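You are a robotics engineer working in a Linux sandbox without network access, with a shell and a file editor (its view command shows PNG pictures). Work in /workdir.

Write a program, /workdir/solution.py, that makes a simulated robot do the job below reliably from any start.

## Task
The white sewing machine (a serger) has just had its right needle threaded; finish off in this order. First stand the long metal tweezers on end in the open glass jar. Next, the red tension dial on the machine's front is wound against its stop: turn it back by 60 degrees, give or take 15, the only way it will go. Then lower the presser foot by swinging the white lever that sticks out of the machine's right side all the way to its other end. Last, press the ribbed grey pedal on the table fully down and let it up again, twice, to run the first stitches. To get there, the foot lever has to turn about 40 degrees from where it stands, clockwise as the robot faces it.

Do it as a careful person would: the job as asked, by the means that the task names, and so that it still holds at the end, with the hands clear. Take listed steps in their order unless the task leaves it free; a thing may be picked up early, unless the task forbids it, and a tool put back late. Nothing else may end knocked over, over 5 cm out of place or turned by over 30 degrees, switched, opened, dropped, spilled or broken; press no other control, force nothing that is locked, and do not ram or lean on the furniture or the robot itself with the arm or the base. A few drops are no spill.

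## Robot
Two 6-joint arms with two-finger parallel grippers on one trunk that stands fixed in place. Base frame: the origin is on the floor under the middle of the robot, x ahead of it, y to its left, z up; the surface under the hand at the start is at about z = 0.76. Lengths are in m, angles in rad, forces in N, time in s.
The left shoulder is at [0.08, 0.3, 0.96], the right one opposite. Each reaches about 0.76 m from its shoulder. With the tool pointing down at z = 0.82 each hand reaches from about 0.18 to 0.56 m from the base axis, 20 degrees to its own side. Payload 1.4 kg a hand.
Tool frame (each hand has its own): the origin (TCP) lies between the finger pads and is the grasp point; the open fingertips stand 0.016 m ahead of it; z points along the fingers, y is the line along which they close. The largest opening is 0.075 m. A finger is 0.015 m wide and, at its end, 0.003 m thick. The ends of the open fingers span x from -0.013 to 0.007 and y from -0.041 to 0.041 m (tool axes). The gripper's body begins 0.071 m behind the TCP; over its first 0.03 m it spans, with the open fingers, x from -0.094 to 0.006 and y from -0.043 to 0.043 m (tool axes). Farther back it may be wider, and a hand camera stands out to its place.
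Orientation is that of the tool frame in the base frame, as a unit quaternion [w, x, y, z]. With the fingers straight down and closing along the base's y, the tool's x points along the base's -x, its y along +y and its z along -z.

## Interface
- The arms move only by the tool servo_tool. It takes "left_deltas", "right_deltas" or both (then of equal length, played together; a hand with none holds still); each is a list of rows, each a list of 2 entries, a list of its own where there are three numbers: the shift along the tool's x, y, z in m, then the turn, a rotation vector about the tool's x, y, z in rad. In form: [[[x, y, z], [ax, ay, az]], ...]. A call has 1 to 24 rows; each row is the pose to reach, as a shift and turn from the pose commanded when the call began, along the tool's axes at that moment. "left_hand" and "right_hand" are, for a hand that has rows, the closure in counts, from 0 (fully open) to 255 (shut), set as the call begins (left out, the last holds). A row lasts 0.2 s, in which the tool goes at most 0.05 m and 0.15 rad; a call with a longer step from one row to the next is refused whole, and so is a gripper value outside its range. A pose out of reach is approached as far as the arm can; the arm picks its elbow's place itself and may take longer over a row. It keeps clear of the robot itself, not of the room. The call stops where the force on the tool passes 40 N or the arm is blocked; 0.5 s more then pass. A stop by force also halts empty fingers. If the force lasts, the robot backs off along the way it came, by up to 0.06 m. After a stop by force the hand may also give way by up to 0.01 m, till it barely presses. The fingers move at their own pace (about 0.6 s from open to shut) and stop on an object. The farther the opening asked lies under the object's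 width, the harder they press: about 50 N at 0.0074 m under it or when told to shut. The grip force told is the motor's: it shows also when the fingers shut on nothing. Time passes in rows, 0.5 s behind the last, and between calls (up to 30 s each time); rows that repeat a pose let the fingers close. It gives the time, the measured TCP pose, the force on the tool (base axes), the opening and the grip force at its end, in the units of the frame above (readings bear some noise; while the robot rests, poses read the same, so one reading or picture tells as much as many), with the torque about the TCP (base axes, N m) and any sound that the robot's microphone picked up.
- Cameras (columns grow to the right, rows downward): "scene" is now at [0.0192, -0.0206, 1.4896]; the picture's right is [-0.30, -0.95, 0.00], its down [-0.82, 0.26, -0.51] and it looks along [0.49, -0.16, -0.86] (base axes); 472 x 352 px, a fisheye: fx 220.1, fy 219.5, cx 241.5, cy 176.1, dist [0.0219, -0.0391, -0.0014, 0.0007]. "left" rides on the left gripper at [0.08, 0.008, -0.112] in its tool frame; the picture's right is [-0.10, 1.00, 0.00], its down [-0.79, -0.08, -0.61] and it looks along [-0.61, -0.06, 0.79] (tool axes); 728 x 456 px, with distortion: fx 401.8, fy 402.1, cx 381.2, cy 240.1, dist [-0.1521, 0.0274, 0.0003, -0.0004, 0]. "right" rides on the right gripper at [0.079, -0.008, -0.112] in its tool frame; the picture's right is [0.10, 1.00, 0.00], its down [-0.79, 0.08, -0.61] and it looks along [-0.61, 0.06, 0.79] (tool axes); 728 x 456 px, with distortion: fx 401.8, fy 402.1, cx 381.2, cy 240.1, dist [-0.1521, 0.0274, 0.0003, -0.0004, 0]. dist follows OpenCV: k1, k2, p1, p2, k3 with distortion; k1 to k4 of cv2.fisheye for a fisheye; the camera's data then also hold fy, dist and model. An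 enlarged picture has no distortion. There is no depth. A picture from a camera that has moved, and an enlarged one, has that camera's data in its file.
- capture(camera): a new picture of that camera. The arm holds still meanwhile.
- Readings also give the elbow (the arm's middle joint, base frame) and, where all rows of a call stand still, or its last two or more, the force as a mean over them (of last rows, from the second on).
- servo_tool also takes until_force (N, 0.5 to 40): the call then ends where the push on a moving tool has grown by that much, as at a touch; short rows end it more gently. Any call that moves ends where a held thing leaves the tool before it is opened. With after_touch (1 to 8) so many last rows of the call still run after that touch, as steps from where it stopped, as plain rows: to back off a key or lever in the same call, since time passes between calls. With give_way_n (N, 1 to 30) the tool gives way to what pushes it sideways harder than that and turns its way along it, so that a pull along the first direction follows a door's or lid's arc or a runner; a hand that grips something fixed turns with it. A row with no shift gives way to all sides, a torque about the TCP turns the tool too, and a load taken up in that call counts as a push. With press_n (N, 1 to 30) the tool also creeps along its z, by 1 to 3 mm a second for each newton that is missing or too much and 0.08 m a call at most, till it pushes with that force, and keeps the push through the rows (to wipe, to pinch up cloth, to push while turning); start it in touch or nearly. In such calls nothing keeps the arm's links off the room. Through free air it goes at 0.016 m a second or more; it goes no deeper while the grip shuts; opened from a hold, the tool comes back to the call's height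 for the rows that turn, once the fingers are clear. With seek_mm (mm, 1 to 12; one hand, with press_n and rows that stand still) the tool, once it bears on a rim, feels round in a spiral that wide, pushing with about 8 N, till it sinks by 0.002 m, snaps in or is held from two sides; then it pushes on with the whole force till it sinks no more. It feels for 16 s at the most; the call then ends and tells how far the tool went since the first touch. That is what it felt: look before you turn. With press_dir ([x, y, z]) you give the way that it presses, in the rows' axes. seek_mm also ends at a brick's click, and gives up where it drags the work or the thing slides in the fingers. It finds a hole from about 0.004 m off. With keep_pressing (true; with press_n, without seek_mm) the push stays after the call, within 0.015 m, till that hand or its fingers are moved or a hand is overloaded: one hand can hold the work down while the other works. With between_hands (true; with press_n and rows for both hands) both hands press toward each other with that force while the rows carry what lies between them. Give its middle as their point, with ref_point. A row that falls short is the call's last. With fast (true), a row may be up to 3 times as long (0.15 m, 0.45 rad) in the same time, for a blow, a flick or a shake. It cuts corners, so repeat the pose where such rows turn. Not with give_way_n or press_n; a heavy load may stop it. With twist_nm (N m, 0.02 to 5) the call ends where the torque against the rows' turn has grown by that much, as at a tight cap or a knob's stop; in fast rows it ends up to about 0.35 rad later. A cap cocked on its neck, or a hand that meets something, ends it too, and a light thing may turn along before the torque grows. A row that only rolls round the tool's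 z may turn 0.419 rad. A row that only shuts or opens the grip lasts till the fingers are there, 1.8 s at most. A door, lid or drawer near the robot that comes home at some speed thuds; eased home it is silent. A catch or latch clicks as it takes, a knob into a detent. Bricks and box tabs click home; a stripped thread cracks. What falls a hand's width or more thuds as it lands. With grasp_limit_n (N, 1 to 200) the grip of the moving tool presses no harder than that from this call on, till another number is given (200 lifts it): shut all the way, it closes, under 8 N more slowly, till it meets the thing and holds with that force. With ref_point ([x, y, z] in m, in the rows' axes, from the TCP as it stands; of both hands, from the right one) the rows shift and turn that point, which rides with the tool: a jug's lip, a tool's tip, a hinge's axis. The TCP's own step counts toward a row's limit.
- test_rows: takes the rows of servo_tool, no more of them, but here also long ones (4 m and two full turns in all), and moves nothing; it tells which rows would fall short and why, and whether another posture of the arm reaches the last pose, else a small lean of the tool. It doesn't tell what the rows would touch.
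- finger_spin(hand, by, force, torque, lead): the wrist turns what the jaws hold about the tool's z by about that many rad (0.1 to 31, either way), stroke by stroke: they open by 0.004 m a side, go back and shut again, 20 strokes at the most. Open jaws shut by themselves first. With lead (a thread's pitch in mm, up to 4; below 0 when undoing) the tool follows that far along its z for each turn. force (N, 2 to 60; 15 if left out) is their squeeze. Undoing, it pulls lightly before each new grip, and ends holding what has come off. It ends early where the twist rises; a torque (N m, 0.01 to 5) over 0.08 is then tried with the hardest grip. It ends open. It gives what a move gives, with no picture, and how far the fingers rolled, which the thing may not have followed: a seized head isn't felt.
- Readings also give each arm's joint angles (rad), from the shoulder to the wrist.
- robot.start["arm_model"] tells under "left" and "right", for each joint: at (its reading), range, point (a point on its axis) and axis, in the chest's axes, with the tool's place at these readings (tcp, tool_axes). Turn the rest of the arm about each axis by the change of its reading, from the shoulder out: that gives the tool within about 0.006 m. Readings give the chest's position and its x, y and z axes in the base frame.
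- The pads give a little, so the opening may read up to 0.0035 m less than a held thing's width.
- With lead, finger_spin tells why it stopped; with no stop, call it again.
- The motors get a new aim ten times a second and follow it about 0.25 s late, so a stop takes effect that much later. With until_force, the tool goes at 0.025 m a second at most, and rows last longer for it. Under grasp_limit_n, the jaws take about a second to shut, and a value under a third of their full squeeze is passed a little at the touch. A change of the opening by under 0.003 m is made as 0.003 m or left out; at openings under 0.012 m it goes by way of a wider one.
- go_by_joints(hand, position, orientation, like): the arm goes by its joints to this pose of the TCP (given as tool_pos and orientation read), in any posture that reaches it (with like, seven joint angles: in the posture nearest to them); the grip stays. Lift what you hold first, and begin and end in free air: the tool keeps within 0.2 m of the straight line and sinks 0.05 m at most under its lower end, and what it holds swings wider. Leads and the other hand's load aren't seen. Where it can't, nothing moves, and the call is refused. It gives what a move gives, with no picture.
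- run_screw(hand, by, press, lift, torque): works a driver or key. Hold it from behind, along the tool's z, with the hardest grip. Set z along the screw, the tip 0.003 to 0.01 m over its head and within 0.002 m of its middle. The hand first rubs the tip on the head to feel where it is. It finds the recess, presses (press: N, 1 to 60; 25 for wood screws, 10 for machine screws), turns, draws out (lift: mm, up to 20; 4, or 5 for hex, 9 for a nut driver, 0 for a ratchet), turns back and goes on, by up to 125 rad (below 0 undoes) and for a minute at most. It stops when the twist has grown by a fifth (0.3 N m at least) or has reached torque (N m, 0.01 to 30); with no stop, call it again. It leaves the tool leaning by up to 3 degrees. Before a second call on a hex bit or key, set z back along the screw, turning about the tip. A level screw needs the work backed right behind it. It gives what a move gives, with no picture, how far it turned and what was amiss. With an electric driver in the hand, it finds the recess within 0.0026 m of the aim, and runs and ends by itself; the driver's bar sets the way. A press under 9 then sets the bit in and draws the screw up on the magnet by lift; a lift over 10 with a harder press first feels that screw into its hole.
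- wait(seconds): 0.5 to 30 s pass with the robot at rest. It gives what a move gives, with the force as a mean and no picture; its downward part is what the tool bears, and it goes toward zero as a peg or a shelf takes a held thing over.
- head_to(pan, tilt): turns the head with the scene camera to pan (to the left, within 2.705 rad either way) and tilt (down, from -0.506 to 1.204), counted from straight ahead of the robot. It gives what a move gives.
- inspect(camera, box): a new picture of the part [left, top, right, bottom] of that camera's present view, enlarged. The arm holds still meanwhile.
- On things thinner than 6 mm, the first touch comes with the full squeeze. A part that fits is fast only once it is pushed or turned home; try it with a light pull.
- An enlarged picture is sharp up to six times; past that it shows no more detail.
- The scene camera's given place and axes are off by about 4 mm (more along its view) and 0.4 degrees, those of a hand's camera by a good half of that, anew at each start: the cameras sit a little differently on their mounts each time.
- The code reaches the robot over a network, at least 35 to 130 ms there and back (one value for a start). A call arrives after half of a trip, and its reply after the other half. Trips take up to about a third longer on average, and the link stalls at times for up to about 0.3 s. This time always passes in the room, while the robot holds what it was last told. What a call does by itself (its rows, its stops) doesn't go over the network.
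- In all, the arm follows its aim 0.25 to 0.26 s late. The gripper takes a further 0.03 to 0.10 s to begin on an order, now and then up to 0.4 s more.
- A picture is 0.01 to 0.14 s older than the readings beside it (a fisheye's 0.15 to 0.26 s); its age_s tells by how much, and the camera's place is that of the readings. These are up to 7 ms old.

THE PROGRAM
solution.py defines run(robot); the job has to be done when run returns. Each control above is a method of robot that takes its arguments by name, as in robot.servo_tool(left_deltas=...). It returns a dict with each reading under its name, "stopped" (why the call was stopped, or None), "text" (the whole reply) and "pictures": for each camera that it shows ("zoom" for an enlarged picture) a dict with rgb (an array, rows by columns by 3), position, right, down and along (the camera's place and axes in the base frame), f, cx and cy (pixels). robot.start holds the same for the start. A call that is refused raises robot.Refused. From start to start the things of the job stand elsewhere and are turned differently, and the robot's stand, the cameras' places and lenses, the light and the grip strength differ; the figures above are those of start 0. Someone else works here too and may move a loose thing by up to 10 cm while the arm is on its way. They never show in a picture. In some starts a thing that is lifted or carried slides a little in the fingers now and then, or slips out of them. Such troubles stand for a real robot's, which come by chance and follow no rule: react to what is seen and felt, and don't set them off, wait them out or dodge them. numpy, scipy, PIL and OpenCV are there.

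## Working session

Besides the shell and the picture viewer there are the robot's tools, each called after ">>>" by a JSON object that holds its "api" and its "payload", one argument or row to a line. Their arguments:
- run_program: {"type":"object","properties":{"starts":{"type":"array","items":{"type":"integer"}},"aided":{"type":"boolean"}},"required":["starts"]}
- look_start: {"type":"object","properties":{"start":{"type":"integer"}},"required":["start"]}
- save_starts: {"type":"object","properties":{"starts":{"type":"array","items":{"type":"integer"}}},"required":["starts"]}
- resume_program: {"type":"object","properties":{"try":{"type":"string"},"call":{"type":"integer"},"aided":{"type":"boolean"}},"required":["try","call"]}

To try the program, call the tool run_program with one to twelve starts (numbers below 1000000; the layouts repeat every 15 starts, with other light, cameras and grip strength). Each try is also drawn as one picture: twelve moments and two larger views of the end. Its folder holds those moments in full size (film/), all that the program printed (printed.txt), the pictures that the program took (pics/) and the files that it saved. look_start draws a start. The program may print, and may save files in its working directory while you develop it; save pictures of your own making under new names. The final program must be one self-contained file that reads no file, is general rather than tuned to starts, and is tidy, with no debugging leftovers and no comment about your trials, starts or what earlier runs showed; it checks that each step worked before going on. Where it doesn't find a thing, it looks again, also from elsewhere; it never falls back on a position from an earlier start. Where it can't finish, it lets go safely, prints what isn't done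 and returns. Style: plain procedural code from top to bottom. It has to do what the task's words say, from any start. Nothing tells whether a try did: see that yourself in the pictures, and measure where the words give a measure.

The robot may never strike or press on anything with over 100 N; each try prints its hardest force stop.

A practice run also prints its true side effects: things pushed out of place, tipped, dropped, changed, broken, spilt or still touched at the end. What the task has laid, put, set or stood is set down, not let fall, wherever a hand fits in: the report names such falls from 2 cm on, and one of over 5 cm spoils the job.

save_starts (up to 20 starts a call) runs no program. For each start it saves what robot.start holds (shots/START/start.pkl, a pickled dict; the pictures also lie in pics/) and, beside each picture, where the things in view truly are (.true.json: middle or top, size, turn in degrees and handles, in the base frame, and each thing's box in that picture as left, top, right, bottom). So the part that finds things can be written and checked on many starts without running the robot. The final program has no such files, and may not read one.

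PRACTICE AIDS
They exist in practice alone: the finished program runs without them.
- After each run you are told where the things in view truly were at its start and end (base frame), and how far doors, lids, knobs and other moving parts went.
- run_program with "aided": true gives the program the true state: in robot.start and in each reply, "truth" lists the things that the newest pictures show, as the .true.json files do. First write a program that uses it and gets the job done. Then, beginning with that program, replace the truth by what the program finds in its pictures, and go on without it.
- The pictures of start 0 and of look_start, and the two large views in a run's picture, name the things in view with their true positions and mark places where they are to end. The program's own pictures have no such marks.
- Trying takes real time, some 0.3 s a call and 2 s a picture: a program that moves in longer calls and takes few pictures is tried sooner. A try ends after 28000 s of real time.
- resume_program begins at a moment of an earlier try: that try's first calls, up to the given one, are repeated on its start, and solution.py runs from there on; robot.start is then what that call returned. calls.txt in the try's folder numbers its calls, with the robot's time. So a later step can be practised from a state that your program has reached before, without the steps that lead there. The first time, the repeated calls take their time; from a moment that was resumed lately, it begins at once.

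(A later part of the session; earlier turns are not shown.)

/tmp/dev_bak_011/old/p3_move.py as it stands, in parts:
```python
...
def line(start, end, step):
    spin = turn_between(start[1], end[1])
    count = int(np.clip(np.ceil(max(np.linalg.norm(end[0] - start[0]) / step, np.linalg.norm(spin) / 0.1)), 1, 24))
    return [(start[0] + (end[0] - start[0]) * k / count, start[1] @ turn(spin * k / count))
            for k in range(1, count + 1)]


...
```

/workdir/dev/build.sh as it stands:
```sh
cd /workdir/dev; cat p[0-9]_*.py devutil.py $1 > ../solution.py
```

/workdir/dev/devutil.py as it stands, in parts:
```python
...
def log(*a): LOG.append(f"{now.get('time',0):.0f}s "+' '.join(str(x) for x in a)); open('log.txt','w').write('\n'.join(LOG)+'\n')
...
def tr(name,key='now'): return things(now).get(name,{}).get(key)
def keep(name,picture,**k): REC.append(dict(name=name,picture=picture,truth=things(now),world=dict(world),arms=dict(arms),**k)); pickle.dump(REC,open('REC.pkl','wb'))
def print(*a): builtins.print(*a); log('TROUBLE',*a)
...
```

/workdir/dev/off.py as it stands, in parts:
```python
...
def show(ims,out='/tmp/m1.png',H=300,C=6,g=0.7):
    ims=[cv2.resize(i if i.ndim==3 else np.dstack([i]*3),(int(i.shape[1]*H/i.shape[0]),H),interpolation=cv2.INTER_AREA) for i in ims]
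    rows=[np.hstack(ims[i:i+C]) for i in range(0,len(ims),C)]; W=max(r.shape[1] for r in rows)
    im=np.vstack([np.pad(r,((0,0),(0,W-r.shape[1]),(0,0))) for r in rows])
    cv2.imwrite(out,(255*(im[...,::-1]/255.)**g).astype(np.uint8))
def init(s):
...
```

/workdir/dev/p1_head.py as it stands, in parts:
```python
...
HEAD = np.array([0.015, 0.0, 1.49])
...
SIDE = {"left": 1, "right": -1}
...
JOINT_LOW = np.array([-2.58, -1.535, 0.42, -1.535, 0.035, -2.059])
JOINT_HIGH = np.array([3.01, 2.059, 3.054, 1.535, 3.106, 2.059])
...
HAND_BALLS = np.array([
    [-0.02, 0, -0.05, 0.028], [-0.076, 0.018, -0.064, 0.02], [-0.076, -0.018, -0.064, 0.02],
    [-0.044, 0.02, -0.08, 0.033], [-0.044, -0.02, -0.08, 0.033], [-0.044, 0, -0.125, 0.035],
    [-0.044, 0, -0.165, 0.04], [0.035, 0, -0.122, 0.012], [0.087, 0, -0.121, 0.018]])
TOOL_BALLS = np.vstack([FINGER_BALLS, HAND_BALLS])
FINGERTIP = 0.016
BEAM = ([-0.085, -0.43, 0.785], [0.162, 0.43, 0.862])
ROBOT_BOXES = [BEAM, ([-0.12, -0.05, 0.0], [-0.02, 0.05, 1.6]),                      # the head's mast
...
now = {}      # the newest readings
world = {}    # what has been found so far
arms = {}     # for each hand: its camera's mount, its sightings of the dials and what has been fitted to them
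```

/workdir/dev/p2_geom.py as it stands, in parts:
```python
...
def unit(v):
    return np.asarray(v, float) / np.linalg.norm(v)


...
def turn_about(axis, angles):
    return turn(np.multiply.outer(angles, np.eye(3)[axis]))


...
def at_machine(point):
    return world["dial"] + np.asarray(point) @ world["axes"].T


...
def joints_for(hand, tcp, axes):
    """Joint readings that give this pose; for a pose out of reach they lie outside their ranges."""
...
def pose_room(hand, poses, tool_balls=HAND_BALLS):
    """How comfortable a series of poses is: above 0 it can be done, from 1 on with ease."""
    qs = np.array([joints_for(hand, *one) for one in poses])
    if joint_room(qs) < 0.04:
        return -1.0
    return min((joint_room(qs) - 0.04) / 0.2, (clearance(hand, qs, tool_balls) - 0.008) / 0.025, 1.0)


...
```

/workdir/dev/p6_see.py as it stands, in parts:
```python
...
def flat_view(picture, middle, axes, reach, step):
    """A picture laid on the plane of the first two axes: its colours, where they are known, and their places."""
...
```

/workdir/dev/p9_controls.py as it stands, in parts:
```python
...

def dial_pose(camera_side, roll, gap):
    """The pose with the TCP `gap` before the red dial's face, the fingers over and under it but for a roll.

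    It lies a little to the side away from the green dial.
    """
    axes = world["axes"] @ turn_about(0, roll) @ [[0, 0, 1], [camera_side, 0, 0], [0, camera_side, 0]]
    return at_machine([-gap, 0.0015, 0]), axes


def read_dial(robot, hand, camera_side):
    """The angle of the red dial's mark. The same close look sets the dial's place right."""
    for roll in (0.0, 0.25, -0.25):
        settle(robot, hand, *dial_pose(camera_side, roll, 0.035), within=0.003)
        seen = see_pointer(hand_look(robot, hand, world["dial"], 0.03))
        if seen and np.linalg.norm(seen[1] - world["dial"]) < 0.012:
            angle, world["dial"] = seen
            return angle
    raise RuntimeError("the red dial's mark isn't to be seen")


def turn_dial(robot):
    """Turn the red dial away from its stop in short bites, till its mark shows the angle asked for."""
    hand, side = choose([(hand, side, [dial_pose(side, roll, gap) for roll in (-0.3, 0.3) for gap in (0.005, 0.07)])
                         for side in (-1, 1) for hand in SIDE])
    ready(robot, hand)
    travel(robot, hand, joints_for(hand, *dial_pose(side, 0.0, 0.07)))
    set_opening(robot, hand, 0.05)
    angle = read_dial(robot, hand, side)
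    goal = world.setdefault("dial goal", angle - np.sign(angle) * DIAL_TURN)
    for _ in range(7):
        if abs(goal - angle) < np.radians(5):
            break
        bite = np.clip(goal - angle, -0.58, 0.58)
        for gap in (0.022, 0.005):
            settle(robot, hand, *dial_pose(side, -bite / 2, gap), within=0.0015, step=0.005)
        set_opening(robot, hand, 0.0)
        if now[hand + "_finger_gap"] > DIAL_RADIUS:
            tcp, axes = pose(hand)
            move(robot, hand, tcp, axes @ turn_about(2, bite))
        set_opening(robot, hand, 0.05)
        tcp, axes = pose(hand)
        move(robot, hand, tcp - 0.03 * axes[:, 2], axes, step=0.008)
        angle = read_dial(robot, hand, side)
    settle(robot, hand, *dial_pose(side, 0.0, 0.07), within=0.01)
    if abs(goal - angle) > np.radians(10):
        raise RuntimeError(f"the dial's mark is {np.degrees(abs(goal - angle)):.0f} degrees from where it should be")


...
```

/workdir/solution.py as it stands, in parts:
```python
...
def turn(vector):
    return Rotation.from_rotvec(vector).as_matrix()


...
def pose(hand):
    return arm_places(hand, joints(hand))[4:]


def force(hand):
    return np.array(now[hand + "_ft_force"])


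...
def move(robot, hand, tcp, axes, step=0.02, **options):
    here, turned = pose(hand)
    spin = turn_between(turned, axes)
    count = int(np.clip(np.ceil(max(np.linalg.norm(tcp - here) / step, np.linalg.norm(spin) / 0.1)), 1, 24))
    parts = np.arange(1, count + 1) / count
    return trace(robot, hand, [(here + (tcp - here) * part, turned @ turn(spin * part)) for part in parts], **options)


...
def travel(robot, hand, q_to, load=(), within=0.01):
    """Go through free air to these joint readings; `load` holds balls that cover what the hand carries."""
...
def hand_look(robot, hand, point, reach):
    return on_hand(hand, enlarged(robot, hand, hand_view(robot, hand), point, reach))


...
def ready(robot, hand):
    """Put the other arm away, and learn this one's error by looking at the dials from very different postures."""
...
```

View /tmp/m1.png

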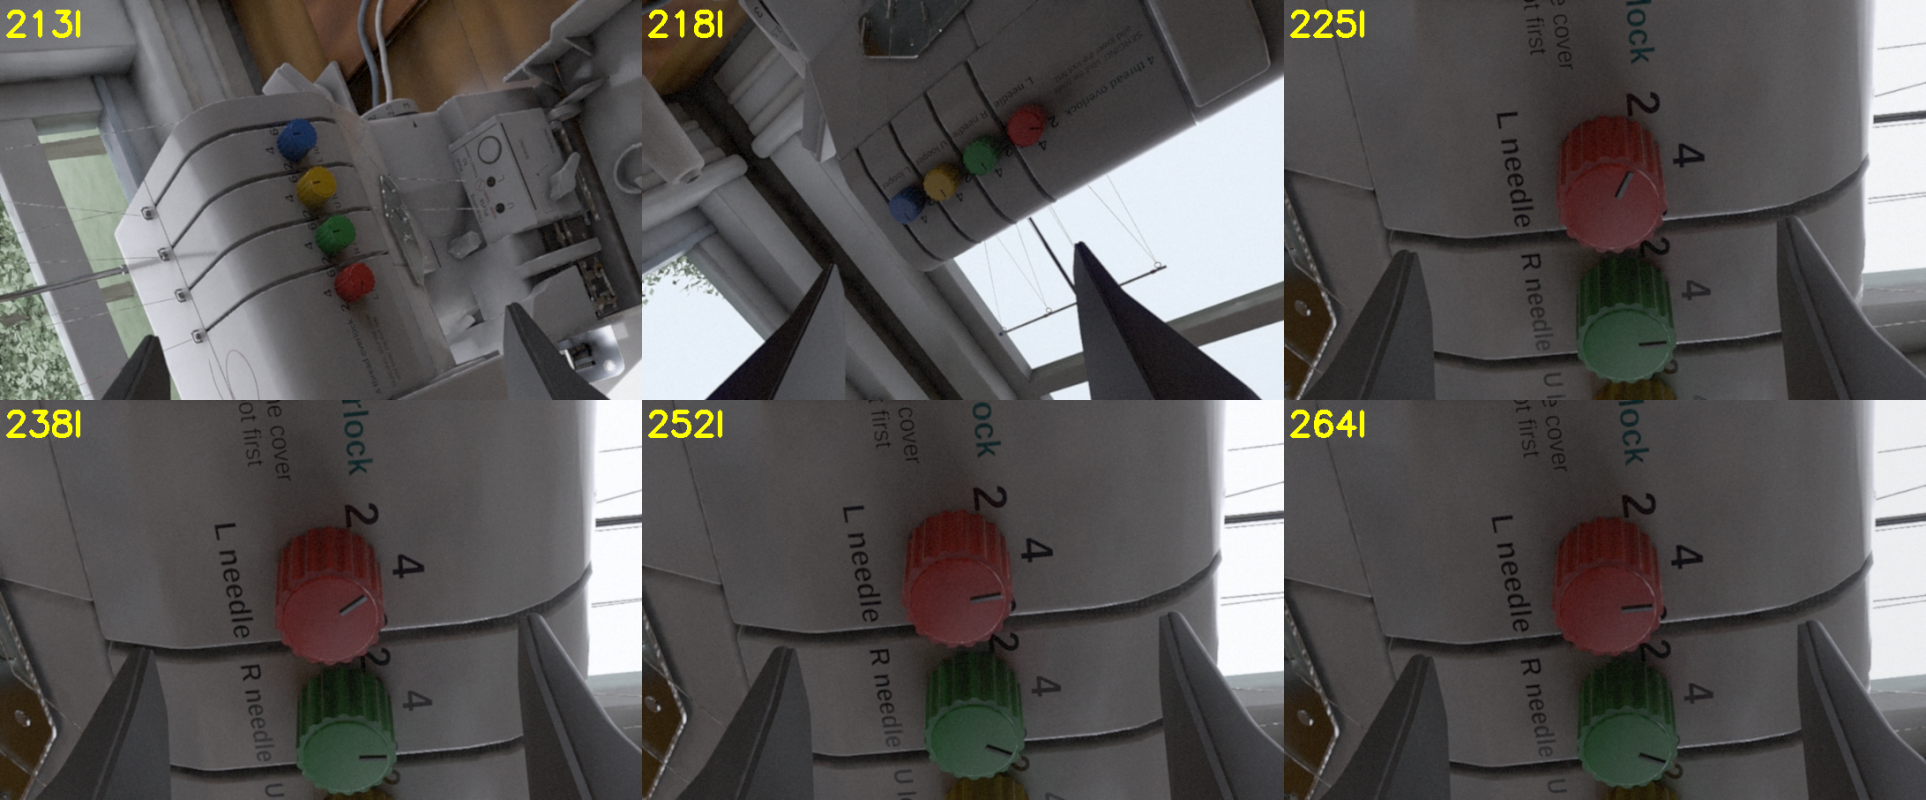

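View /tmp/m2.png

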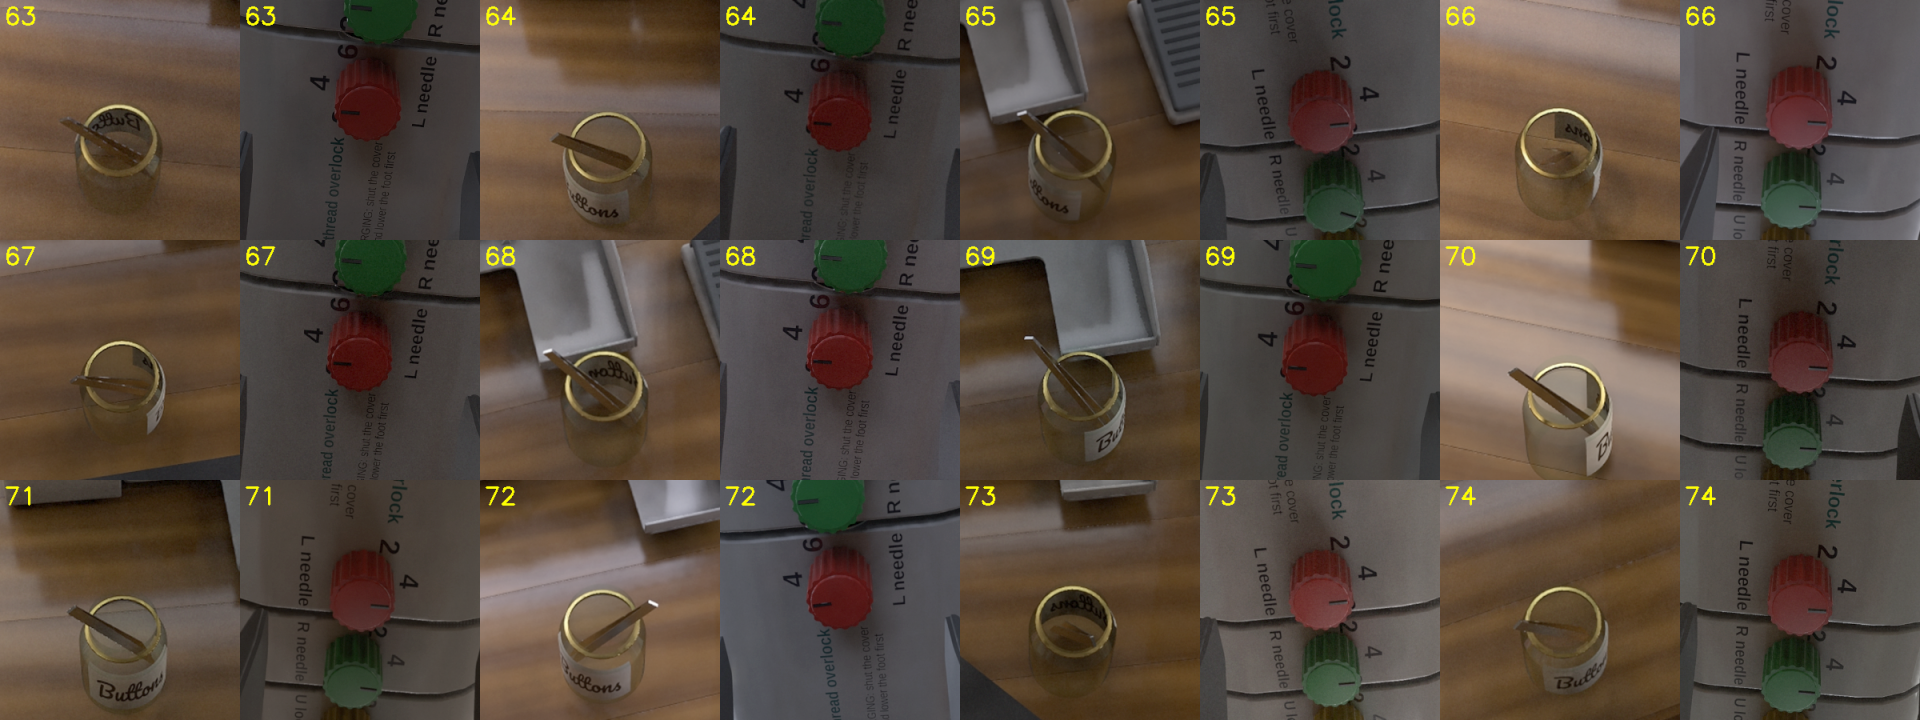

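```bash
cd /workdir; cat > /tmp/t.py <<'EOF'
exec(open('/workdir/dev/off.py').read())
for s in range(15):
    init(s); world['jar filled']=True; out=[]
    for side in (-1,1):
        for hand in SIDE:
            P=[dial_pose(side, roll, gap) for roll in (-0.3, 0.3) for gap in (0.005, 0.07)]
            qs=np.array([joints_for(hand,*p) for p in P])
            jr=np.minimum(qs-JOINT_LOW,JOINT_HIGH-qs).min(axis=0)
            out.append(f"{side:+d}{hand[0]} {pose_room(hand,P,HAND_BALLS[1:]):5.2f} j{np.argmin(jr)}={jr.min():5.2f}")
    print(s,round(np.degrees(np.arctan2(world['axes'][1,0],world['axes'][0,0]))),world['dial'][:2],' | '.join(out))
EOF
python3 /tmp/t.py
```

```text
0 0 [ 0.584 -0.022] -1l  0.74 j5= 0.19 | -1r  0.74 j5= 0.19 | +1l  0.74 j5= 0.19 | +1r  0.74 j5= 0.19
1 0 [ 0.584 -0.122] -1l  0.74 j5= 0.19 | -1r  0.74 j5= 0.19 | +1l  0.74 j5= 0.19 | +1r  0.74 j5= 0.19
2 0 [ 0.684 -0.122] -1l  0.74 j5= 0.19 | -1r  0.74 j5= 0.19 | +1l -1.00 j2=-0.18 | +1r  0.74 j5= 0.19
3 0 [ 0.634 -0.022] -1l  0.74 j5= 0.19 | -1r  0.74 j5= 0.19 | +1l  0.74 j5= 0.19 | +1r  0.74 j5= 0.19
4 -45 [ 0.397 -0.499] -1l -1.00 j2=-0.18 | -1r  0.50 j2= 0.14 | +1l -1.00 j2=-0.18 | +1r -1.00 j2=-0.02
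5 45 [0.428 0.397] -1l  0.04 j2= 0.05 | -1r -1.00 j2=-0.18 | +1l  0.74 j5= 0.19 | +1r -1.00 j2=-0.18
6 0 [ 0.684 -0.122] -1l  0.74 j5= 0.19 | -1r  0.74 j5= 0.19 | +1l -1.00 j2=-0.18 | +1r  0.74 j5= 0.19
7 0 [ 0.584 -0.072] -1l  0.74 j5= 0.19 | -1r  0.74 j5= 0.19 | +1l  0.74 j5= 0.19 | +1r  0.74 j5= 0.19
8 0 [ 0.584 -0.022] -1l  0.74 j5= 0.19 | -1r  0.74 j5= 0.19 | +1l  0.74 j5= 0.19 | +1r  0.74 j5= 0.19
9 0 [ 0.584 -0.022] -1l  0.74 j5= 0.19 | -1r  0.74 j5= 0.19 | +1l  0.74 j5= 0.19 | +1r  0.74 j5= 0.19
10 -45 [ 0.538 -0.57 ] -1l -1.00 j2=-0.18 | -1r  0.74 j5= 0.19 | +1l -1.00 j2=-0.18 | +1r  0.74 j5= 0.19
11 0 [ 0.684 -0.122] -1l  0.74 j5= 0.19 | -1r  0.74 j5= 0.19 | +1l -1.00 j2=-0.18 | +1r  0.74 j5= 0.19
12 0 [ 0.634 -0.122] -1l  0.74 j5= 0.19 | -1r  0.74 j5= 0.19 | +1l -1.00 j2=-0.18 | +1r  0.74 j5= 0.19
13 45 [0.464 0.432] -1l  0.60 j2= 0.16 | -1r -1.00 j2=-0.18 | +1l  0.74 j5= 0.19 | +1r -1.00 j2=-0.18
14 0 [ 0.684 -0.072] -1l  0.74 j5= 0.19 | -1r  0.74 j5= 0.19 | +1l -1.00 j2=-0.18 | +1r  0.74 j5= 0.19
```

```bash
cd /workdir; cat > /tmp/t.py <<'EOF'
exec(open('/workdir/dev/off.py').read())
def dp(yaw,roll,gap):
    axes = world["axes"] @ turn_about(0, roll) @ turn_about(2, yaw) @ [[0, 0, 1], [-1, 0, 0], [0, -1, 0]]
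    return at_machine([0.004-gap+0.005,0.0015,0])-0.009*axes[:,2], axes
for s in (0,2,4,5,10,13):
    init(s); world['jar filled']=True; d0=world['dial'].copy()
    for sh in ([0,0,0],[-0.03,0,0],[0.03,0,0],[0,0.02,0],[0,-0.02,0]):
        if s not in (4,5,13) and any(sh): continue
        world['dial']=d0+sh; out=[]
        for hand in SIDE:
            o=[]
            for yaw in (-0.3,-0.15,0,0.15,0.3):
                o.append('/'.join(f"{pose_room(hand,[dp(yaw, roll, gap) for roll,gap in ((-.3,.005),(.3,.005),(-.3,.035),(.3,.035),(0,g))],HAND_BALLS[1:]):.2f}" for g in (0.07,0.05)))
            if any(not x.startswith('-1.00/-1') for x in o): out.append(hand[0]+' '+' '.join(o))
        print(s,sh,' | '.join(out))
EOF
python3 /tmp/t.py; python3 - <<'EOF'
exec(open('/workdir/dev/off.py').read())
for r in sorted(glob.glob('/workdir/runs/02[0]_start*')+glob.glob('/workdir/runs/030_start*')):
    R=pickle.load(open(r+'/REC.pkl','rb')); e=R[-1]
    for h,a in e['arms'].items():
        if a['sightings']: print(r[-11:],h,np.degrees(a['error'][:6]).round(1),(a['error'][6:9]*1000).round(0))
EOF
```

```text
0 [0, 0, 0] l 0.61/0.61 0.87/0.87 0.74/0.74 0.48/0.48 -1.00/-1.00 | r -1.00/-1.00 0.45/0.45 0.74/0.74 0.90/0.90 0.97/0.97
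2 [0, 0, 0] l 0.61/0.61 0.88/0.88 0.74/0.74 -1.00/-1.00 -1.00/-1.00 | r 0.33/0.33 0.59/0.59 0.74/0.74 0.82/0.82 0.84/0.84
4 [0, 0, 0] r -1.00/-1.00 0.50/0.50 0.65/0.74 0.30/0.56 0.05/0.31
4 [-0.03, 0, 0] r -1.00/-1.00 0.50/0.50 0.16/0.40 -1.00/0.09 -1.00/-1.00
4 [0.03, 0, 0] r 0.04/0.04 0.49/0.49 0.74/0.74 0.80/0.85 0.51/0.80
4 [0, 0.02, 0] r -1.00/-1.00 0.45/0.45 0.67/0.74 0.29/0.52 0.00/0.24
4 [0, -0.02, 0] r -1.00/-1.00 0.54/0.54 0.67/0.74 0.35/0.63 0.13/0.41
5 [0, 0, 0] l -1.00/-1.00 -1.00/0.10 0.17/0.35 0.33/0.33 -1.00/-1.00
5 [-0.03, 0, 0] l -1.00/-1.00 -1.00/-1.00 -1.00/-1.00 0.05/0.19 -1.00/-1.00
5 [0.03, 0, 0] l -1.00/-1.00 0.40/0.61 0.65/0.74 0.35/0.35 -1.00/-1.00
5 [0, 0.02, 0] l -1.00/-1.00 -1.00/0.14 0.12/0.33 0.41/0.42 -1.00/-1.00
5 [0, -0.02, 0] l -1.00/-1.00 -1.00/0.10 0.25/0.40 0.22/0.22 -1.00/-1.00
10 [0, 0, 0] r 0.27/0.27 0.57/0.57 0.74/0.74 0.82/0.82 0.84/0.84
13 [0, 0, 0] l 0.06/0.06 0.51/0.66 0.69/0.74 0.46/0.46 -1.00/-1.00
13 [-0.03, 0, 0] l -1.00/-1.00 0.04/0.29 0.20/0.43 0.46/0.46 -1.00/-1.00
13 [0.03, 0, 0] l 0.21/0.21 0.75/0.75 0.74/0.74 0.46/0.46 -1.00/-1.00
13 [0, 0.02, 0] l 0.10/0.10 0.57/0.68 0.71/0.74 0.51/0.51 0.02/0.02
13 [0, -0.02, 0] l 0.03/0.03 0.49/0.63 0.71/0.74 0.41/0.41 -1.00/-1.00
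020_start45 right [-0.7  0.4  0.   3.8 -3.4 -1.4] [17. -4. -0.]
020_start46 right [ 0.7  0.2  0.4 -2.   1.8  2.8] [-5. -3.  6.]
020_start47 right [ 0.8  0.1  0.7 -4.6  1.9 -2.2] [-15.   1.   6.]
020_start48 right [ 0.1 -0.6  0.8 -1.2  0.2 -0.7] [-2. -0.  1.]
020_start49 right [ 0.3 -0.1  0.3 -1.7  1.2  3.7] [-6. -1.  1.]
020_start50 right [ 0.1  0.3  0.2  2.9 -0.2  0.4] [13. -1. -2.]
030_start51 left [ 0.2  1.3  0.1 -3.3  0.2  1.2] [-12.   3.  10.]
030_start52 left [-0.2  0.5  0.7  3.7 -1.  -1. ] [20.  0.  2.]
030_start55 right [ 0.4  0.7 -0.2  4.2 -1.1  3.8] [16. -9. -2.]
030_start58 left [ 0.1  0.6 -0.4  0.9 -1.8 -1.1] [3. 5. 2.]
030_start60 left [-0.4 -0.5  0.3 -3.5 -0.  -0.5] [-14.  -3.   0.]
```

```bash
cd /workdir; cat > /tmp/t.py <<'EOF'
exec(open('/workdir/dev/off.py').read())
C=[]
for r in sorted(glob.glob('/workdir/runs/01[5-7]_start*')):
    for e in pickle.load(open(r+'/REC.pkl','rb')):
        if e['name'] in('over','mouth') and 'pose' in e:
            tcp,ax=e['pose']; C.append((abs(ax[:,1]@unit(HEAD-tcp)),r,e))
C.sort(key=lambda c:-c[0]); ims=[]
for v,r,e in C[:3]:
    tcp,ax=e['pose']; tcp=tcp+e['world']['head error']
    im=flat_view(e['picture'],tcp-ax[:,2]*0.01,ax[:,[0,2]],0.04,0.00015)[0]
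    im=(255*(im/255)**0.55).astype(np.uint8).copy(); c=im.shape[0]//2
    for k in range(-4,5):
        p=int(c+k*0.01/0.00015); cv2.line(im,(p,0),(p,2*c),(0,255,255) if k==0 else (0,110,110),1); cv2.line(im,(0,p),(2*c,p),(0,255,255) if k==1 else (0,110,110),1)
    print(v,r); ims.append(im)
show(ims,H=530,C=3,g=1)
EOF
python3 /tmp/t.py
```

```text
0.6560883377869273 /workdir/runs/017_start41
0.642882104010366 /workdir/runs/017_start41
0.6392920076016492 /workdir/runs/016_start26
```

View /tmp/m1.png

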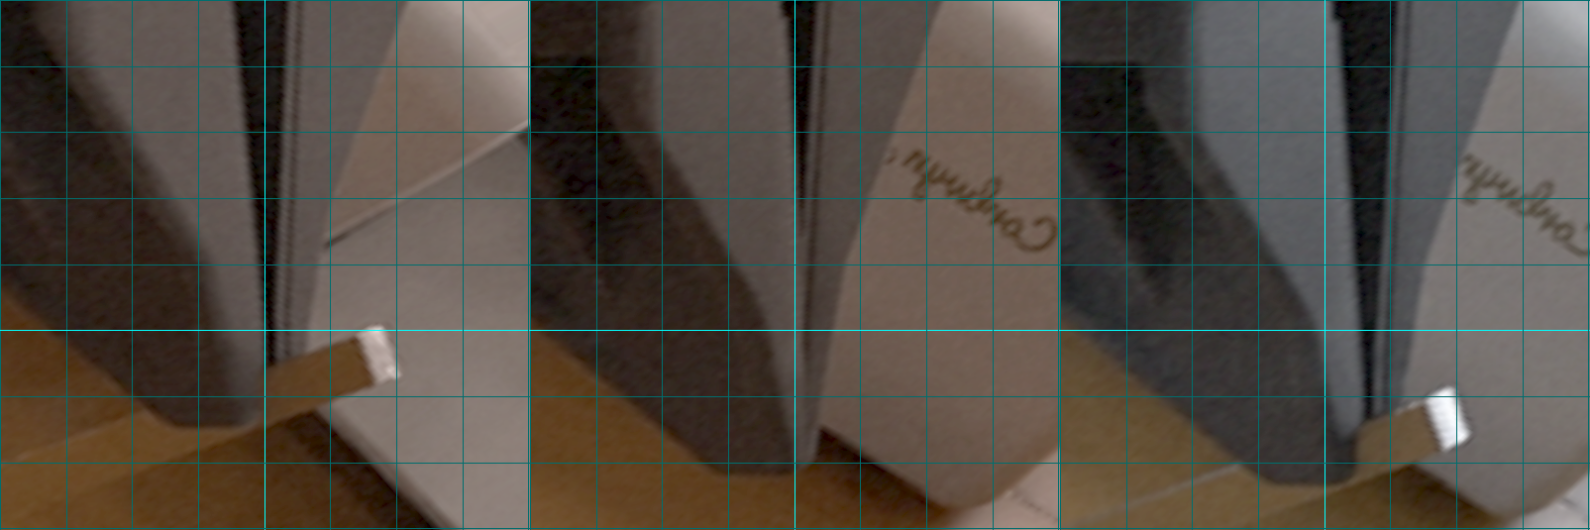

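```bash
cd /workdir; cat > /tmp/t.py <<'EOF'
exec(open('/workdir/dev/off.py').read())
def dp(side,lean,roll,gap):
    axes = world["axes"] @ turn_about(0, roll) @ turn_about(2, -side*lean) @ [[0, 0, 1], [side, 0, 0], [0, side, 0]]
    return at_machine([FINGERTIP-gap,0.0015,0])-FINGERTIP*axes[:,2], axes
rng=np.random.default_rng(0)
for s in (0,1,2,4,5,10,13,14):
    init(s); world['jar filled']=True; d0=world['dial'].copy(); R={}
    for k in range(30):
        for h in SIDE: arms[h]['error']=np.r_[np.radians(rng.normal(size=6)*[.4,.6,.5,3,2,2]),rng.normal(size=3)*[.014,.005,.005],0,0,0]
        for hand in SIDE:
            for side,lean in ((-1,0),(1,0),(1,0.25),(1,0.35),(1,0.45)):
                P=[dp(side,lean,r,g) for r in (-.29,.29) for g in (0.006,0.022)]+[dp(side,0,0,g) for g in (0.035,0.06)]
                R.setdefault((hand[0],side,lean),[]).append(pose_room(hand,P,HAND_BALLS[1:]))
    print(s,' | '.join(f"{k[0]}{k[1]:+d} {k[2]} ok{np.mean(np.array(v)>0):.2f} m{np.median(v):.2f}" for k,v in R.items() if np.mean(np.array(v)>0)>0))
EOF
python3 /tmp/t.py
```

```text
0 l-1 0 ok1.00 m0.82 | l+1 0 ok1.00 m0.76 | l+1 0.25 ok1.00 m1.00 | l+1 0.35 ok1.00 m1.00 | l+1 0.45 ok1.00 m1.00 | r-1 0 ok1.00 m0.83 | r+1 0 ok1.00 m0.75 | r+1 0.25 ok0.97 m0.31 | r+1 0.35 ok0.40 m-1.00
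1 l-1 0 ok1.00 m0.76 | l+1 0 ok0.97 m0.80 | l+1 0.25 ok1.00 m1.00 | l+1 0.35 ok1.00 m1.00 | l+1 0.45 ok1.00 m1.00 | r-1 0 ok1.00 m0.83 | r+1 0 ok1.00 m0.75 | r+1 0.25 ok1.00 m0.47 | r+1 0.35 ok1.00 m0.24 | r+1 0.45 ok0.40 m-1.00
2 l-1 0 ok0.90 m0.64 | r-1 0 ok1.00 m0.78 | r+1 0 ok1.00 m0.80 | r+1 0.25 ok1.00 m0.58 | r+1 0.35 ok1.00 m0.40 | r+1 0.45 ok0.80 m0.15
4 r-1 0 ok1.00 m0.71 | r+1 0 ok0.60 m0.04 | r+1 0.25 ok0.60 m0.04 | r+1 0.35 ok0.57 m0.04 | r+1 0.45 ok0.03 m-1.00
5 l-1 0 ok0.87 m0.24 | l+1 0 ok1.00 m0.83 | l+1 0.25 ok1.00 m0.89 | l+1 0.35 ok1.00 m0.61 | l+1 0.45 ok0.87 m0.28
10 r-1 0 ok1.00 m0.73 | r+1 0 ok1.00 m0.85 | r+1 0.25 ok1.00 m0.62 | r+1 0.35 ok0.90 m0.43 | r+1 0.45 ok0.70 m0.15
13 l-1 0 ok1.00 m0.71 | l+1 0 ok1.00 m0.82 | l+1 0.25 ok1.00 m1.00 | l+1 0.35 ok1.00 m0.83 | l+1 0.45 ok0.87 m0.46
14 l-1 0 ok1.00 m0.76 | l+1 0 ok0.23 m-1.00 | l+1 0.25 ok0.83 m0.90 | l+1 0.35 ok0.83 m0.93 | l+1 0.45 ok0.83 m0.95 | r-1 0 ok1.00 m0.75 | r+1 0 ok1.00 m0.83 | r+1 0.25 ok1.00 m0.55 | r+1 0.35 ok1.00 m0.34 | r+1 0.45 ok0.57 m0.03
```

```bash
cd /workdir/dev; python3 - <<'EOF'
def sub(f,a,b):
    s=open(f).read(); assert s.count(a)==1,(f,a); open(f,'w').write(s.replace(a,b))
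s=open('p9_controls.py').read()
a=s.index('def dial_pose'); b=s.index('def read_dial')
s=s[:a]+'''def dial_pose(camera_side, roll, gap):
    """The pose with the TCP about `gap` before the red dial's face, the fingers over and under it but for a roll.

    The fingers widen away from the camera. Where that edge faces the green dial (camera side 1), they
    lean it away on coming close.
    """
    lean = 0.35 if camera_side > 0 and gap < 0.03 else 0.0
    rolled = world["axes"] @ turn_about(0, roll)
    axes = rolled @ turn_about(2, -lean) @ [[0, 0, 1], [camera_side, 0, 0], [0, camera_side, 0]]
    corner = world["dial"] + rolled @ [FINGERTIP - gap, camera_side * FINGER_EDGE + 0.002, 0]
    return corner - axes @ [FINGER_EDGE, 0, FINGERTIP], axes


'''+s[b:]
open('p9_controls.py','w').write(s)
sub('p9_controls.py','''    hand, side = choose([(hand, side, [dial_pose(side, roll, gap) for roll in (-0.3, 0.3) for gap in (0.005, 0.07)])
                         for side in (-1, 1) for hand in SIDE])
    ready(robot, hand)
    travel(robot, hand, joints_for(hand, *dial_pose(side, 0.0, 0.07)))
''','''    ways = [(hand, side, [dial_pose(side, roll, gap) for roll in (-0.3, 0.3) for gap in (0.005, 0.022, 0.07)])
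            for side in (-1, 1) for hand in SIDE]
    upright = [way for way in ways if way[1] < 0 and pose_room(way[0], way[2], HAND_BALLS[1:]) > 0.3]
    hand, side = choose(upright or ways)
    ready(robot, hand)
    travel(robot, hand, joints_for(hand, *dial_pose(side, 0.0, 0.07)))
''')
sub('p9_controls.py','''            move(robot, hand, tcp, axes @ turn_about(2, bite))
''','''            spin = turn(world["axes"][:, 0] * bite)
            move(robot, hand, world["dial"] + spin @ (tcp - world["dial"]), spin @ axes)
''')
sub('p1_head.py','FINGERTIP = 0.016\n','FINGERTIP, FINGER_EDGE = 0.016, 0.007    # from the TCP to the fingers\' end, and to their straight edge\n')
s=open('p9_controls.py').read(); open('p9_controls.py','w').write(s.replace('upright = [way','safest = [way').replace('choose(upright or ways)','choose(safest or ways)'))
EOF
cat > e16.py <<'EOF'

def stand_tweezers(robot): pass
def lower_foot(robot): pass
def press_pedal(robot): pass
_so=set_opening
def set_opening(robot,hand,opening,**k):
    def snap(n):
        p=hand_look(robot,hand,world['dial'],0.045); keep('grip',p,pose=pose(hand),hand=hand)
        log(n,((pose(hand)[0]-world['dial'])@world['axes']*1000).round(1),force(hand),tr('green tension dial'),tr('red tension dial'))
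    if opening==0.05 and now[hand+'_finger_gap']<0.03: snap('grip turned')
    r=_so(robot,hand,opening,**k)
    if opening==0: snap('grip at')
    return r
_ch=choose
def choose(ways):
    r=_ch([(h,1,[dial_pose(1,roll,gap) for roll in (-.3,.3) for gap in (.005,.022,.07)]) for h in SIDE]); return r
EOF
sh build.sh e16.py; python3 -m py_compile ../solution.py
```

```text
(no output)
```

>>> {"api": "run_program", "payload": {
  "starts": [65,50,35,73,51],
  "aided": true
}}

```text
start 65: the program ran to its end; ended at 140 s after 124 calls; force stops 0; side effects: none; picture: runs/032_start65/film.png
truly, at the start (base frame, m): tweezers middle [0.224, -0.035, 0.764], turned 115.0 degrees; button jar middle [0.315, 0.172, 0.809], turned -115.0 degrees; pedal middle [0.489, 0.136, 0.797], turned to -0.0 degrees (shut 0.0, open 12.0); front cover middle [0.422, 0.309, 0.786], turned to 90.0 degrees (shut 0.0, open 90.0); feed dog middle [0.392, 0.484, 0.869], slid to 0.0 (shut -0.003, open 0.003); needle bar middle [0.395, 0.483, 0.927], slid to 0.0 (shut 0.0, open 0.025); presser foot middle [0.406, 0.497, 0.892], slid to 0.005 (shut -0.001, open 0.005); tweezer leg middle [0.233, -0.039, 0.764], turned to -0.0 degrees (shut 0.0, open 5.0); serger middle [0.529, 0.455, 1.005], turned -45.0 degrees; white thread tail middle [0.415, 0.543, 0.872]; foot control middle [0.49, 0.136, 0.769], turned -45.0 degrees; foot control cord middle [0.64, 0.304, 0.788]; pin dish middle [0.193, 0.648, 0.771], turned -45.0 degrees; serger cord middle [0.675, 0.236, 0.792]; woven swatch middle [0.05, 0.572, 0.761], its own corners [[-0.025, 0.554, 0.761], [0.039, 0.498, 0.761], [0.124, 0.59, 0.761], [0.06, 0.645, 0.761]], 100% lying open; serger plug middle [0.615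, 0.0, 0.801], turned -45.0 degrees
truly, at the end (base frame, m): button jar middle [0.315, 0.172, 0.809], turned -115.0 degrees; red tension dial middle [0.433, 0.402, 1.026], turned to -0.9 degrees (shut -60.0, open 60.0); foot lever middle [0.58, 0.357, 0.951], turned to 35.2 degrees (shut -8.0, open 36.0); pedal middle [0.489, 0.136, 0.797], turned to -0.0 degrees (shut 0.0, open 12.0); green tension dial middle [0.452, 0.383, 1.026], turned to 0.0 degrees (shut -60.0, open 60.0); mast thread middle [0.566, 0.513, 1.158]
truly, parts that move: pedal turns from 0 (shut) to 12 (open) degrees: -0 at the start, -0 to -0 on the way, -0 at the end; front cover turns from 0 (shut) to 90 (open) degrees: 90 at the start, 90 to 90 on the way, 90 at the end; feed dog slides from -3 (shut) to 3 (open) mm: 0 at the start, 0 to 0 on the way, 0 at the end; needle bar slides from 0 (shut) to 25 (open) mm: 0 at the start, 0 to 0 on the way, 0 at the end; presser foot slides from -1 (shut) to 5 (open) mm: 5 at the start, 4.9 to 5 on the way, 4.9 at the end; tweezer leg turns from 0 (shut) to 5 (open) degrees: -0 at the start, -0 to -0 on the way, -0 at the end; foot lever turns from -8 (shut) to 36 (open) degrees: 36 at the start, 35.2 to 36 on the way, 35.2 at the end; red tension dial turns from -60 (shut) to 60 (open) degrees: -60 at the start, -60 to -0.9 on the way, -0.9 at the end

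start 50: the program ran to its end; ended at 129 s after 119 calls; force stops 0; side effects: none; picture: runs/032_start50/film.png
truly, at the start (base frame, m): tweezers middle [0.224, -0.035, 0.764], turned 115.0 degrees; button jar middle [0.315, 0.172, 0.809], turned -115.0 degrees; foot lever middle [0.58, 0.357, 0.951], turned to 36.0 degrees (shut -8.0, open 36.0); pedal middle [0.489, 0.136, 0.797], turned to -0.0 degrees (shut 0.0, open 12.0); front cover middle [0.422, 0.309, 0.786], turned to 90.0 degrees (shut 0.0, open 90.0); feed dog middle [0.392, 0.484, 0.869], slid to 0.0 (shut -0.003, open 0.003); needle bar middle [0.395, 0.483, 0.927], slid to 0.0 (shut 0.0, open 0.025); presser foot middle [0.406, 0.497, 0.892], slid to 0.005 (shut -0.001, open 0.005); tweezer leg middle [0.233, -0.039, 0.764], turned to -0.0 degrees (shut 0.0, open 5.0); serger middle [0.529, 0.455, 1.005], turned -45.0 degrees; white thread tail middle [0.415, 0.543, 0.872]; foot control middle [0.49, 0.136, 0.769], turned -45.0 degrees; foot control cord middle [0.64, 0.304, 0.788]; serger cord middle [0.675, 0.236, 0.792]; woven swatch middle [0.05, 0.572, 0.761], its own corners [[-0.025, 0.554, 0.761], [0.039, 0.498, 0.761], [0.124, 0.59, 0.761], [0.06, 0.645, 0.761]], 100% lying open; serger plug middle [0.615, 0.0, 0.801], turned -45.0 degrees
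truly, at the end (base frame, m): button jar middle [0.315, 0.172, 0.809], turned -115.0 degrees; red tension dial middle [0.433, 0.402, 1.026], turned to -1.4 degrees (shut -60.0, open 60.0); foot lever middle [0.58, 0.357, 0.951], turned to 35.5 degrees (shut -8.0, open 36.0); pedal middle [0.489, 0.136, 0.797], turned to -0.0 degrees (shut 0.0, open 12.0); green tension dial middle [0.452, 0.383, 1.026], turned to 0.0 degrees (shut -60.0, open 60.0); mast thread middle [0.566, 0.513, 1.158]
truly, parts that move: foot lever turns from -8 (shut) to 36 (open) degrees: 36 at the start, 35.5 to 36 on the way, 35.5 at the end; pedal turns from 0 (shut) to 12 (open) degrees: -0 at the start, -0 to -0 on the way, -0 at the end; front cover turns from 0 (shut) to 90 (open) degrees: 90 at the start, 90 to 90 on the way, 90 at the end; feed dog slides from -3 (shut) to 3 (open) mm: 0 at the start, 0 to 0 on the way, 0 at the end; needle bar slides from 0 (shut) to 25 (open) mm: 0 at the start, 0 to 0 on the way, 0 at the end; presser foot slides from -1 (shut) to 5 (open) mm: 5 at the start, 4.9 to 5 on the way, 4.9 at the end; tweezer leg turns from 0 (shut) to 5 (open) degrees: -0 at the start, -0 to -0 on the way, -0 at the end; red tension dial turns from -60 (shut) to 60 (open) degrees: -60 at the start, -60 to -1.4 on the way, -1.4 at the end

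start 35: the program ran to its end; ended at 122 s after 118 calls; force stops 0; side effects: none; picture: runs/032_start35/film.png
truly, at the start (base frame, m): tweezers middle [0.224, -0.035, 0.764], turned 115.0 degrees; button jar middle [0.315, 0.172, 0.809], turned -115.0 degrees; foot lever middle [0.58, 0.357, 0.951], turned to 36.0 degrees (shut -8.0, open 36.0); pedal middle [0.489, 0.136, 0.797], turned to -0.0 degrees (shut 0.0, open 12.0); front cover middle [0.422, 0.309, 0.786], turned to 90.0 degrees (shut 0.0, open 90.0); feed dog middle [0.392, 0.484, 0.869], slid to 0.0 (shut -0.003, open 0.003); needle bar middle [0.395, 0.483, 0.927], slid to 0.0 (shut 0.0, open 0.025); presser foot middle [0.406, 0.497, 0.892], slid to 0.005 (shut -0.001, open 0.005); tweezer leg middle [0.233, -0.039, 0.764], turned to -0.0 degrees (shut 0.0, open 5.0); serger middle [0.529, 0.455, 1.005], turned -45.0 degrees; foot control middle [0.49, 0.136, 0.769], turned -45.0 degrees; foot control cord middle [0.64, 0.304, 0.788]; pin dish middle [0.193, 0.648, 0.771], turned -45.0 degrees; serger cord middle [0.675, 0.236, 0.792]; woven swatch middle [0.05, 0.572, 0.761], its own corners [[-0.025, 0.554, 0.761], [0.039, 0.498, 0.761], [0.124, 0.59, 0.761], [0.06, 0.645, 0.761]], 100% lying open; serger plug middle [0.615, 0.0, 0.801], turned -45.0 degrees
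truly, at the end (base frame, m): button jar middle [0.315, 0.172, 0.809], turned -115.0 degrees; red tension dial middle [0.433, 0.402, 1.026], turned to -0.6 degrees (shut -60.0, open 60.0); foot lever middle [0.58, 0.357, 0.951], turned to 35.5 degrees (shut -8.0, open 36.0); pedal middle [0.489, 0.136, 0.797], turned to -0.0 degrees (shut 0.0, open 12.0); green tension dial middle [0.452, 0.383, 1.026], turned to 0.0 degrees (shut -60.0, open 60.0); mast thread middle [0.566, 0.513, 1.158]
truly, parts that move: foot lever turns from -8 (shut) to 36 (open) degrees: 36 at the start, 35.5 to 36 on the way, 35.5 at the end; pedal turns from 0 (shut) to 12 (open) degrees: -0 at the start, -0 to -0 on the way, -0 at the end; front cover turns from 0 (shut) to 90 (open) degrees: 90 at the start, 90 to 90 on the way, 90 at the end; feed dog slides from -3 (shut) to 3 (open) mm: 0 at the start, 0 to 0 on the way, 0 at the end; needle bar slides from 0 (shut) to 25 (open) mm: 0 at the start, 0 to 0 on the way, 0 at the end; presser foot slides from -1 (shut) to 5 (open) mm: 5 at the start, 4.9 to 5 on the way, 4.9 at the end; tweezer leg turns from 0 (shut) to 5 (open) degrees: -0 at the start, -0 to -0 on the way, -0 at the end; red tension dial turns from -60 (shut) to 60 (open) degrees: -60 at the start, -60 to -0.6 on the way, -0.6 at the end

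start 73: the program ran to its end; ended at 158 s after 140 calls; force stops 0; side effects: none; picture: runs/032_start73/film.png
truly, at the start (base frame, m): tweezers middle [0.42, 0.02, 0.764], turned 45.0 degrees; button jar middle [0.245, 0.196, 0.809], turned 107.0 degrees; pedal middle [0.525, 0.171, 0.797], turned to -0.0 degrees (shut 0.0, open 12.0); front cover middle [0.458, 0.344, 0.786], turned to 90.0 degrees (shut 0.0, open 90.0); threading lever middle [0.492, 0.421, 0.823], turned to -0.0 degrees (shut 0.0, open 80.0); looper fine-tuning knob middle [0.519, 0.469, 0.878], turned to -0.0 degrees (shut -90.0, open 50.0); foot control middle [0.525, 0.171, 0.769], turned -45.0 degrees; serger middle [0.564, 0.49, 1.005], turned -45.0 degrees; foot control cord middle [0.676, 0.339, 0.788]; tweezer leg middle [0.419, 0.01, 0.764], turned to -0.0 degrees (shut 0.0, open 5.0); serger cord middle [0.71, 0.272, 0.792]; serger plug middle [0.651, 0.035, 0.801], turned -45.0 degrees; cherry board top [0.754, 0.205, 0.782], turned -45.0 degrees; thread cone middle [0.806, 0.2, 0.84], turned 25.0 degrees; thread cone middle [0.795, 0.463, 0.849], turned 75.0 degrees; pin dish middle [0.228, 0.684, 0.771], turned -45.0 degrees
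truly, at the end (base frame, m): button jar middle [0.245, 0.196, 0.809], turned 107.0 degrees; red tension dial middle [0.469, 0.437, 1.026], turned to -1.3 degrees (shut -60.0, open 60.0); foot lever middle [0.616, 0.392, 0.951], turned to 35.4 degrees (shut -8.0, open 36.0); pedal middle [0.525, 0.171, 0.797], turned to -0.0 degrees (shut 0.0, open 12.0)
truly, parts that move: pedal turns from 0 (shut) to 12 (open) degrees: -0 at the start, -0 to -0 on the way, -0 at the end; front cover turns from 0 (shut) to 90 (open) degrees: 90 at the start, 90 to 90 on the way, 90 at the end; threading lever turns from 0 (shut) to 80 (open) degrees: -0 at the start, -0 to -0 on the way, -0 at the end; looper fine-tuning knob turns from -90 (shut) to 50 (open) degrees: -0 at the start, -0 to -0 on the way, 0 at the end; tweezer leg turns from 0 (shut) to 5 (open) degrees: -0 at the start, -0 to -0 on the way, -0 at the end; foot lever turns from -8 (shut) to 36 (open) degrees: 36 at the start, 35.4 to 36 on the way, 35.4 at the end; red tension dial turns from -60 (shut) to 60 (open) degrees: -60 at the start, -60 to -1.3 on the way, -1.3 at the end; green tension dial turns from -60 (shut) to 60 (open) degrees: -0 at the start, -0 to -0 on the way, 0 at the end

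start 51: the program ran to its end; ended at 229 s after 214 calls; force stops 0; side effects: none; picture: runs/032_start51/film.png
truly, at the start (base frame, m): tweezers middle [0.348, -0.201, 0.764], turned 37.0 degrees; button jar middle [0.311, 0.059, 0.809], turned 40.0 degrees; pedal middle [0.542, -0.35, 0.797], turned to -0.0 degrees (shut 0.0, open 12.0); tweezer leg middle [0.345, -0.21, 0.764], turned to -0.0 degrees (shut 0.0, open 5.0); foot control middle [0.542, -0.35, 0.769], turned -90.0 degrees; woven swatch middle [0.54, 0.269, 0.761], its own corners [[0.474, 0.309, 0.761], [0.48, 0.224, 0.761], [0.605, 0.23, 0.761], [0.599, 0.314, 0.761]], 100% lying open; woven swatch middle [0.545, 0.384, 0.761], its own corners [[0.486, 0.433, 0.761], [0.479, 0.349, 0.761], [0.603, 0.335, 0.761], [0.61, 0.419, 0.761]], 100% lying open; jersey swatch middle [0.54, 0.494, 0.76], its own corners [[0.475, 0.535, 0.76], [0.479, 0.45, 0.76], [0.604, 0.454, 0.76], [0.6, 0.538, 0.76]], 100% lying open; front cover middle [0.617, -0.18, 0.786], turned to 90.0 degrees (shut 0.0, open 90.0); serger plug middle [0.535, -0.535, 0.801], turned -90.0 degrees; lint brush middle [0.671, 0.369, 0.765], turned -85.0 degrees; pin dish middle [0.695, 0.222, 0.771], turned -90.0 degrees; fabric offcut middle [0.545, 0.572, 0.761], its own corners [[0.497, 0.582, 0.761], [0.501, 0.558, 0.761], [0.593, 0.563, 0.761], [0.588, 0.588, 0.761]], 100% lying open; threading lever middle [0.696, -0.15, 0.823], turned to -0.0 degrees (shut 0.0, open 80.0); needle pack middle [0.735, 0.3, 0.763], turned -96.0 degrees; fabric offcut middle [0.544, 0.611, 0.761], its own corners [[0.5, 0.633, 0.761], [0.498, 0.609, 0.761], [0.588, 0.591, 0.761], [0.59, 0.615, 0.761]], 100% lying open
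truly, at the end (base frame, m): button jar middle [0.311, 0.059, 0.809], turned 40.0 degrees; red tension dial middle [0.691, -0.122, 1.026], turned to -1.2 degrees (shut -60.0, open 60.0); foot lever middle [0.762, -0.258, 0.951], turned to 35.0 degrees (shut -8.0, open 36.0); pedal middle [0.542, -0.35, 0.797], turned to -0.0 degrees (shut 0.0, open 12.0)
truly, parts that move: pedal turns from 0 (shut) to 12 (open) degrees: -0 at the start, -0 to -0 on the way, -0 at the end; tweezer leg turns from 0 (shut) to 5 (open) degrees: -0 at the start, -0 to -0 on the way, -0 at the end; front cover turns from 0 (shut) to 90 (open) degrees: 90 at the start, 90 to 90 on the way, 90 at the end; threading lever turns from 0 (shut) to 80 (open) degrees: -0 at the start, -0 to -0 on the way, -0 at the end; looper fine-tuning knob turns from -90 (shut) to 50 (open) degrees: -0 at the start, -0 to -0 on the way, 0 at the end; feed dog slides from -3 (shut) to 3 (open) mm: 0 at the start, 0 to 0 on the way, 0 at the end; needle bar slides from 0 (shut) to 25 (open) mm: 0 at the start, 0 to 0 on the way, 0 at the end; presser foot slides from -1 (shut) to 5 (open) mm: 5 at the start, 4.8 to 5 on the way, 4.8 at the end
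```

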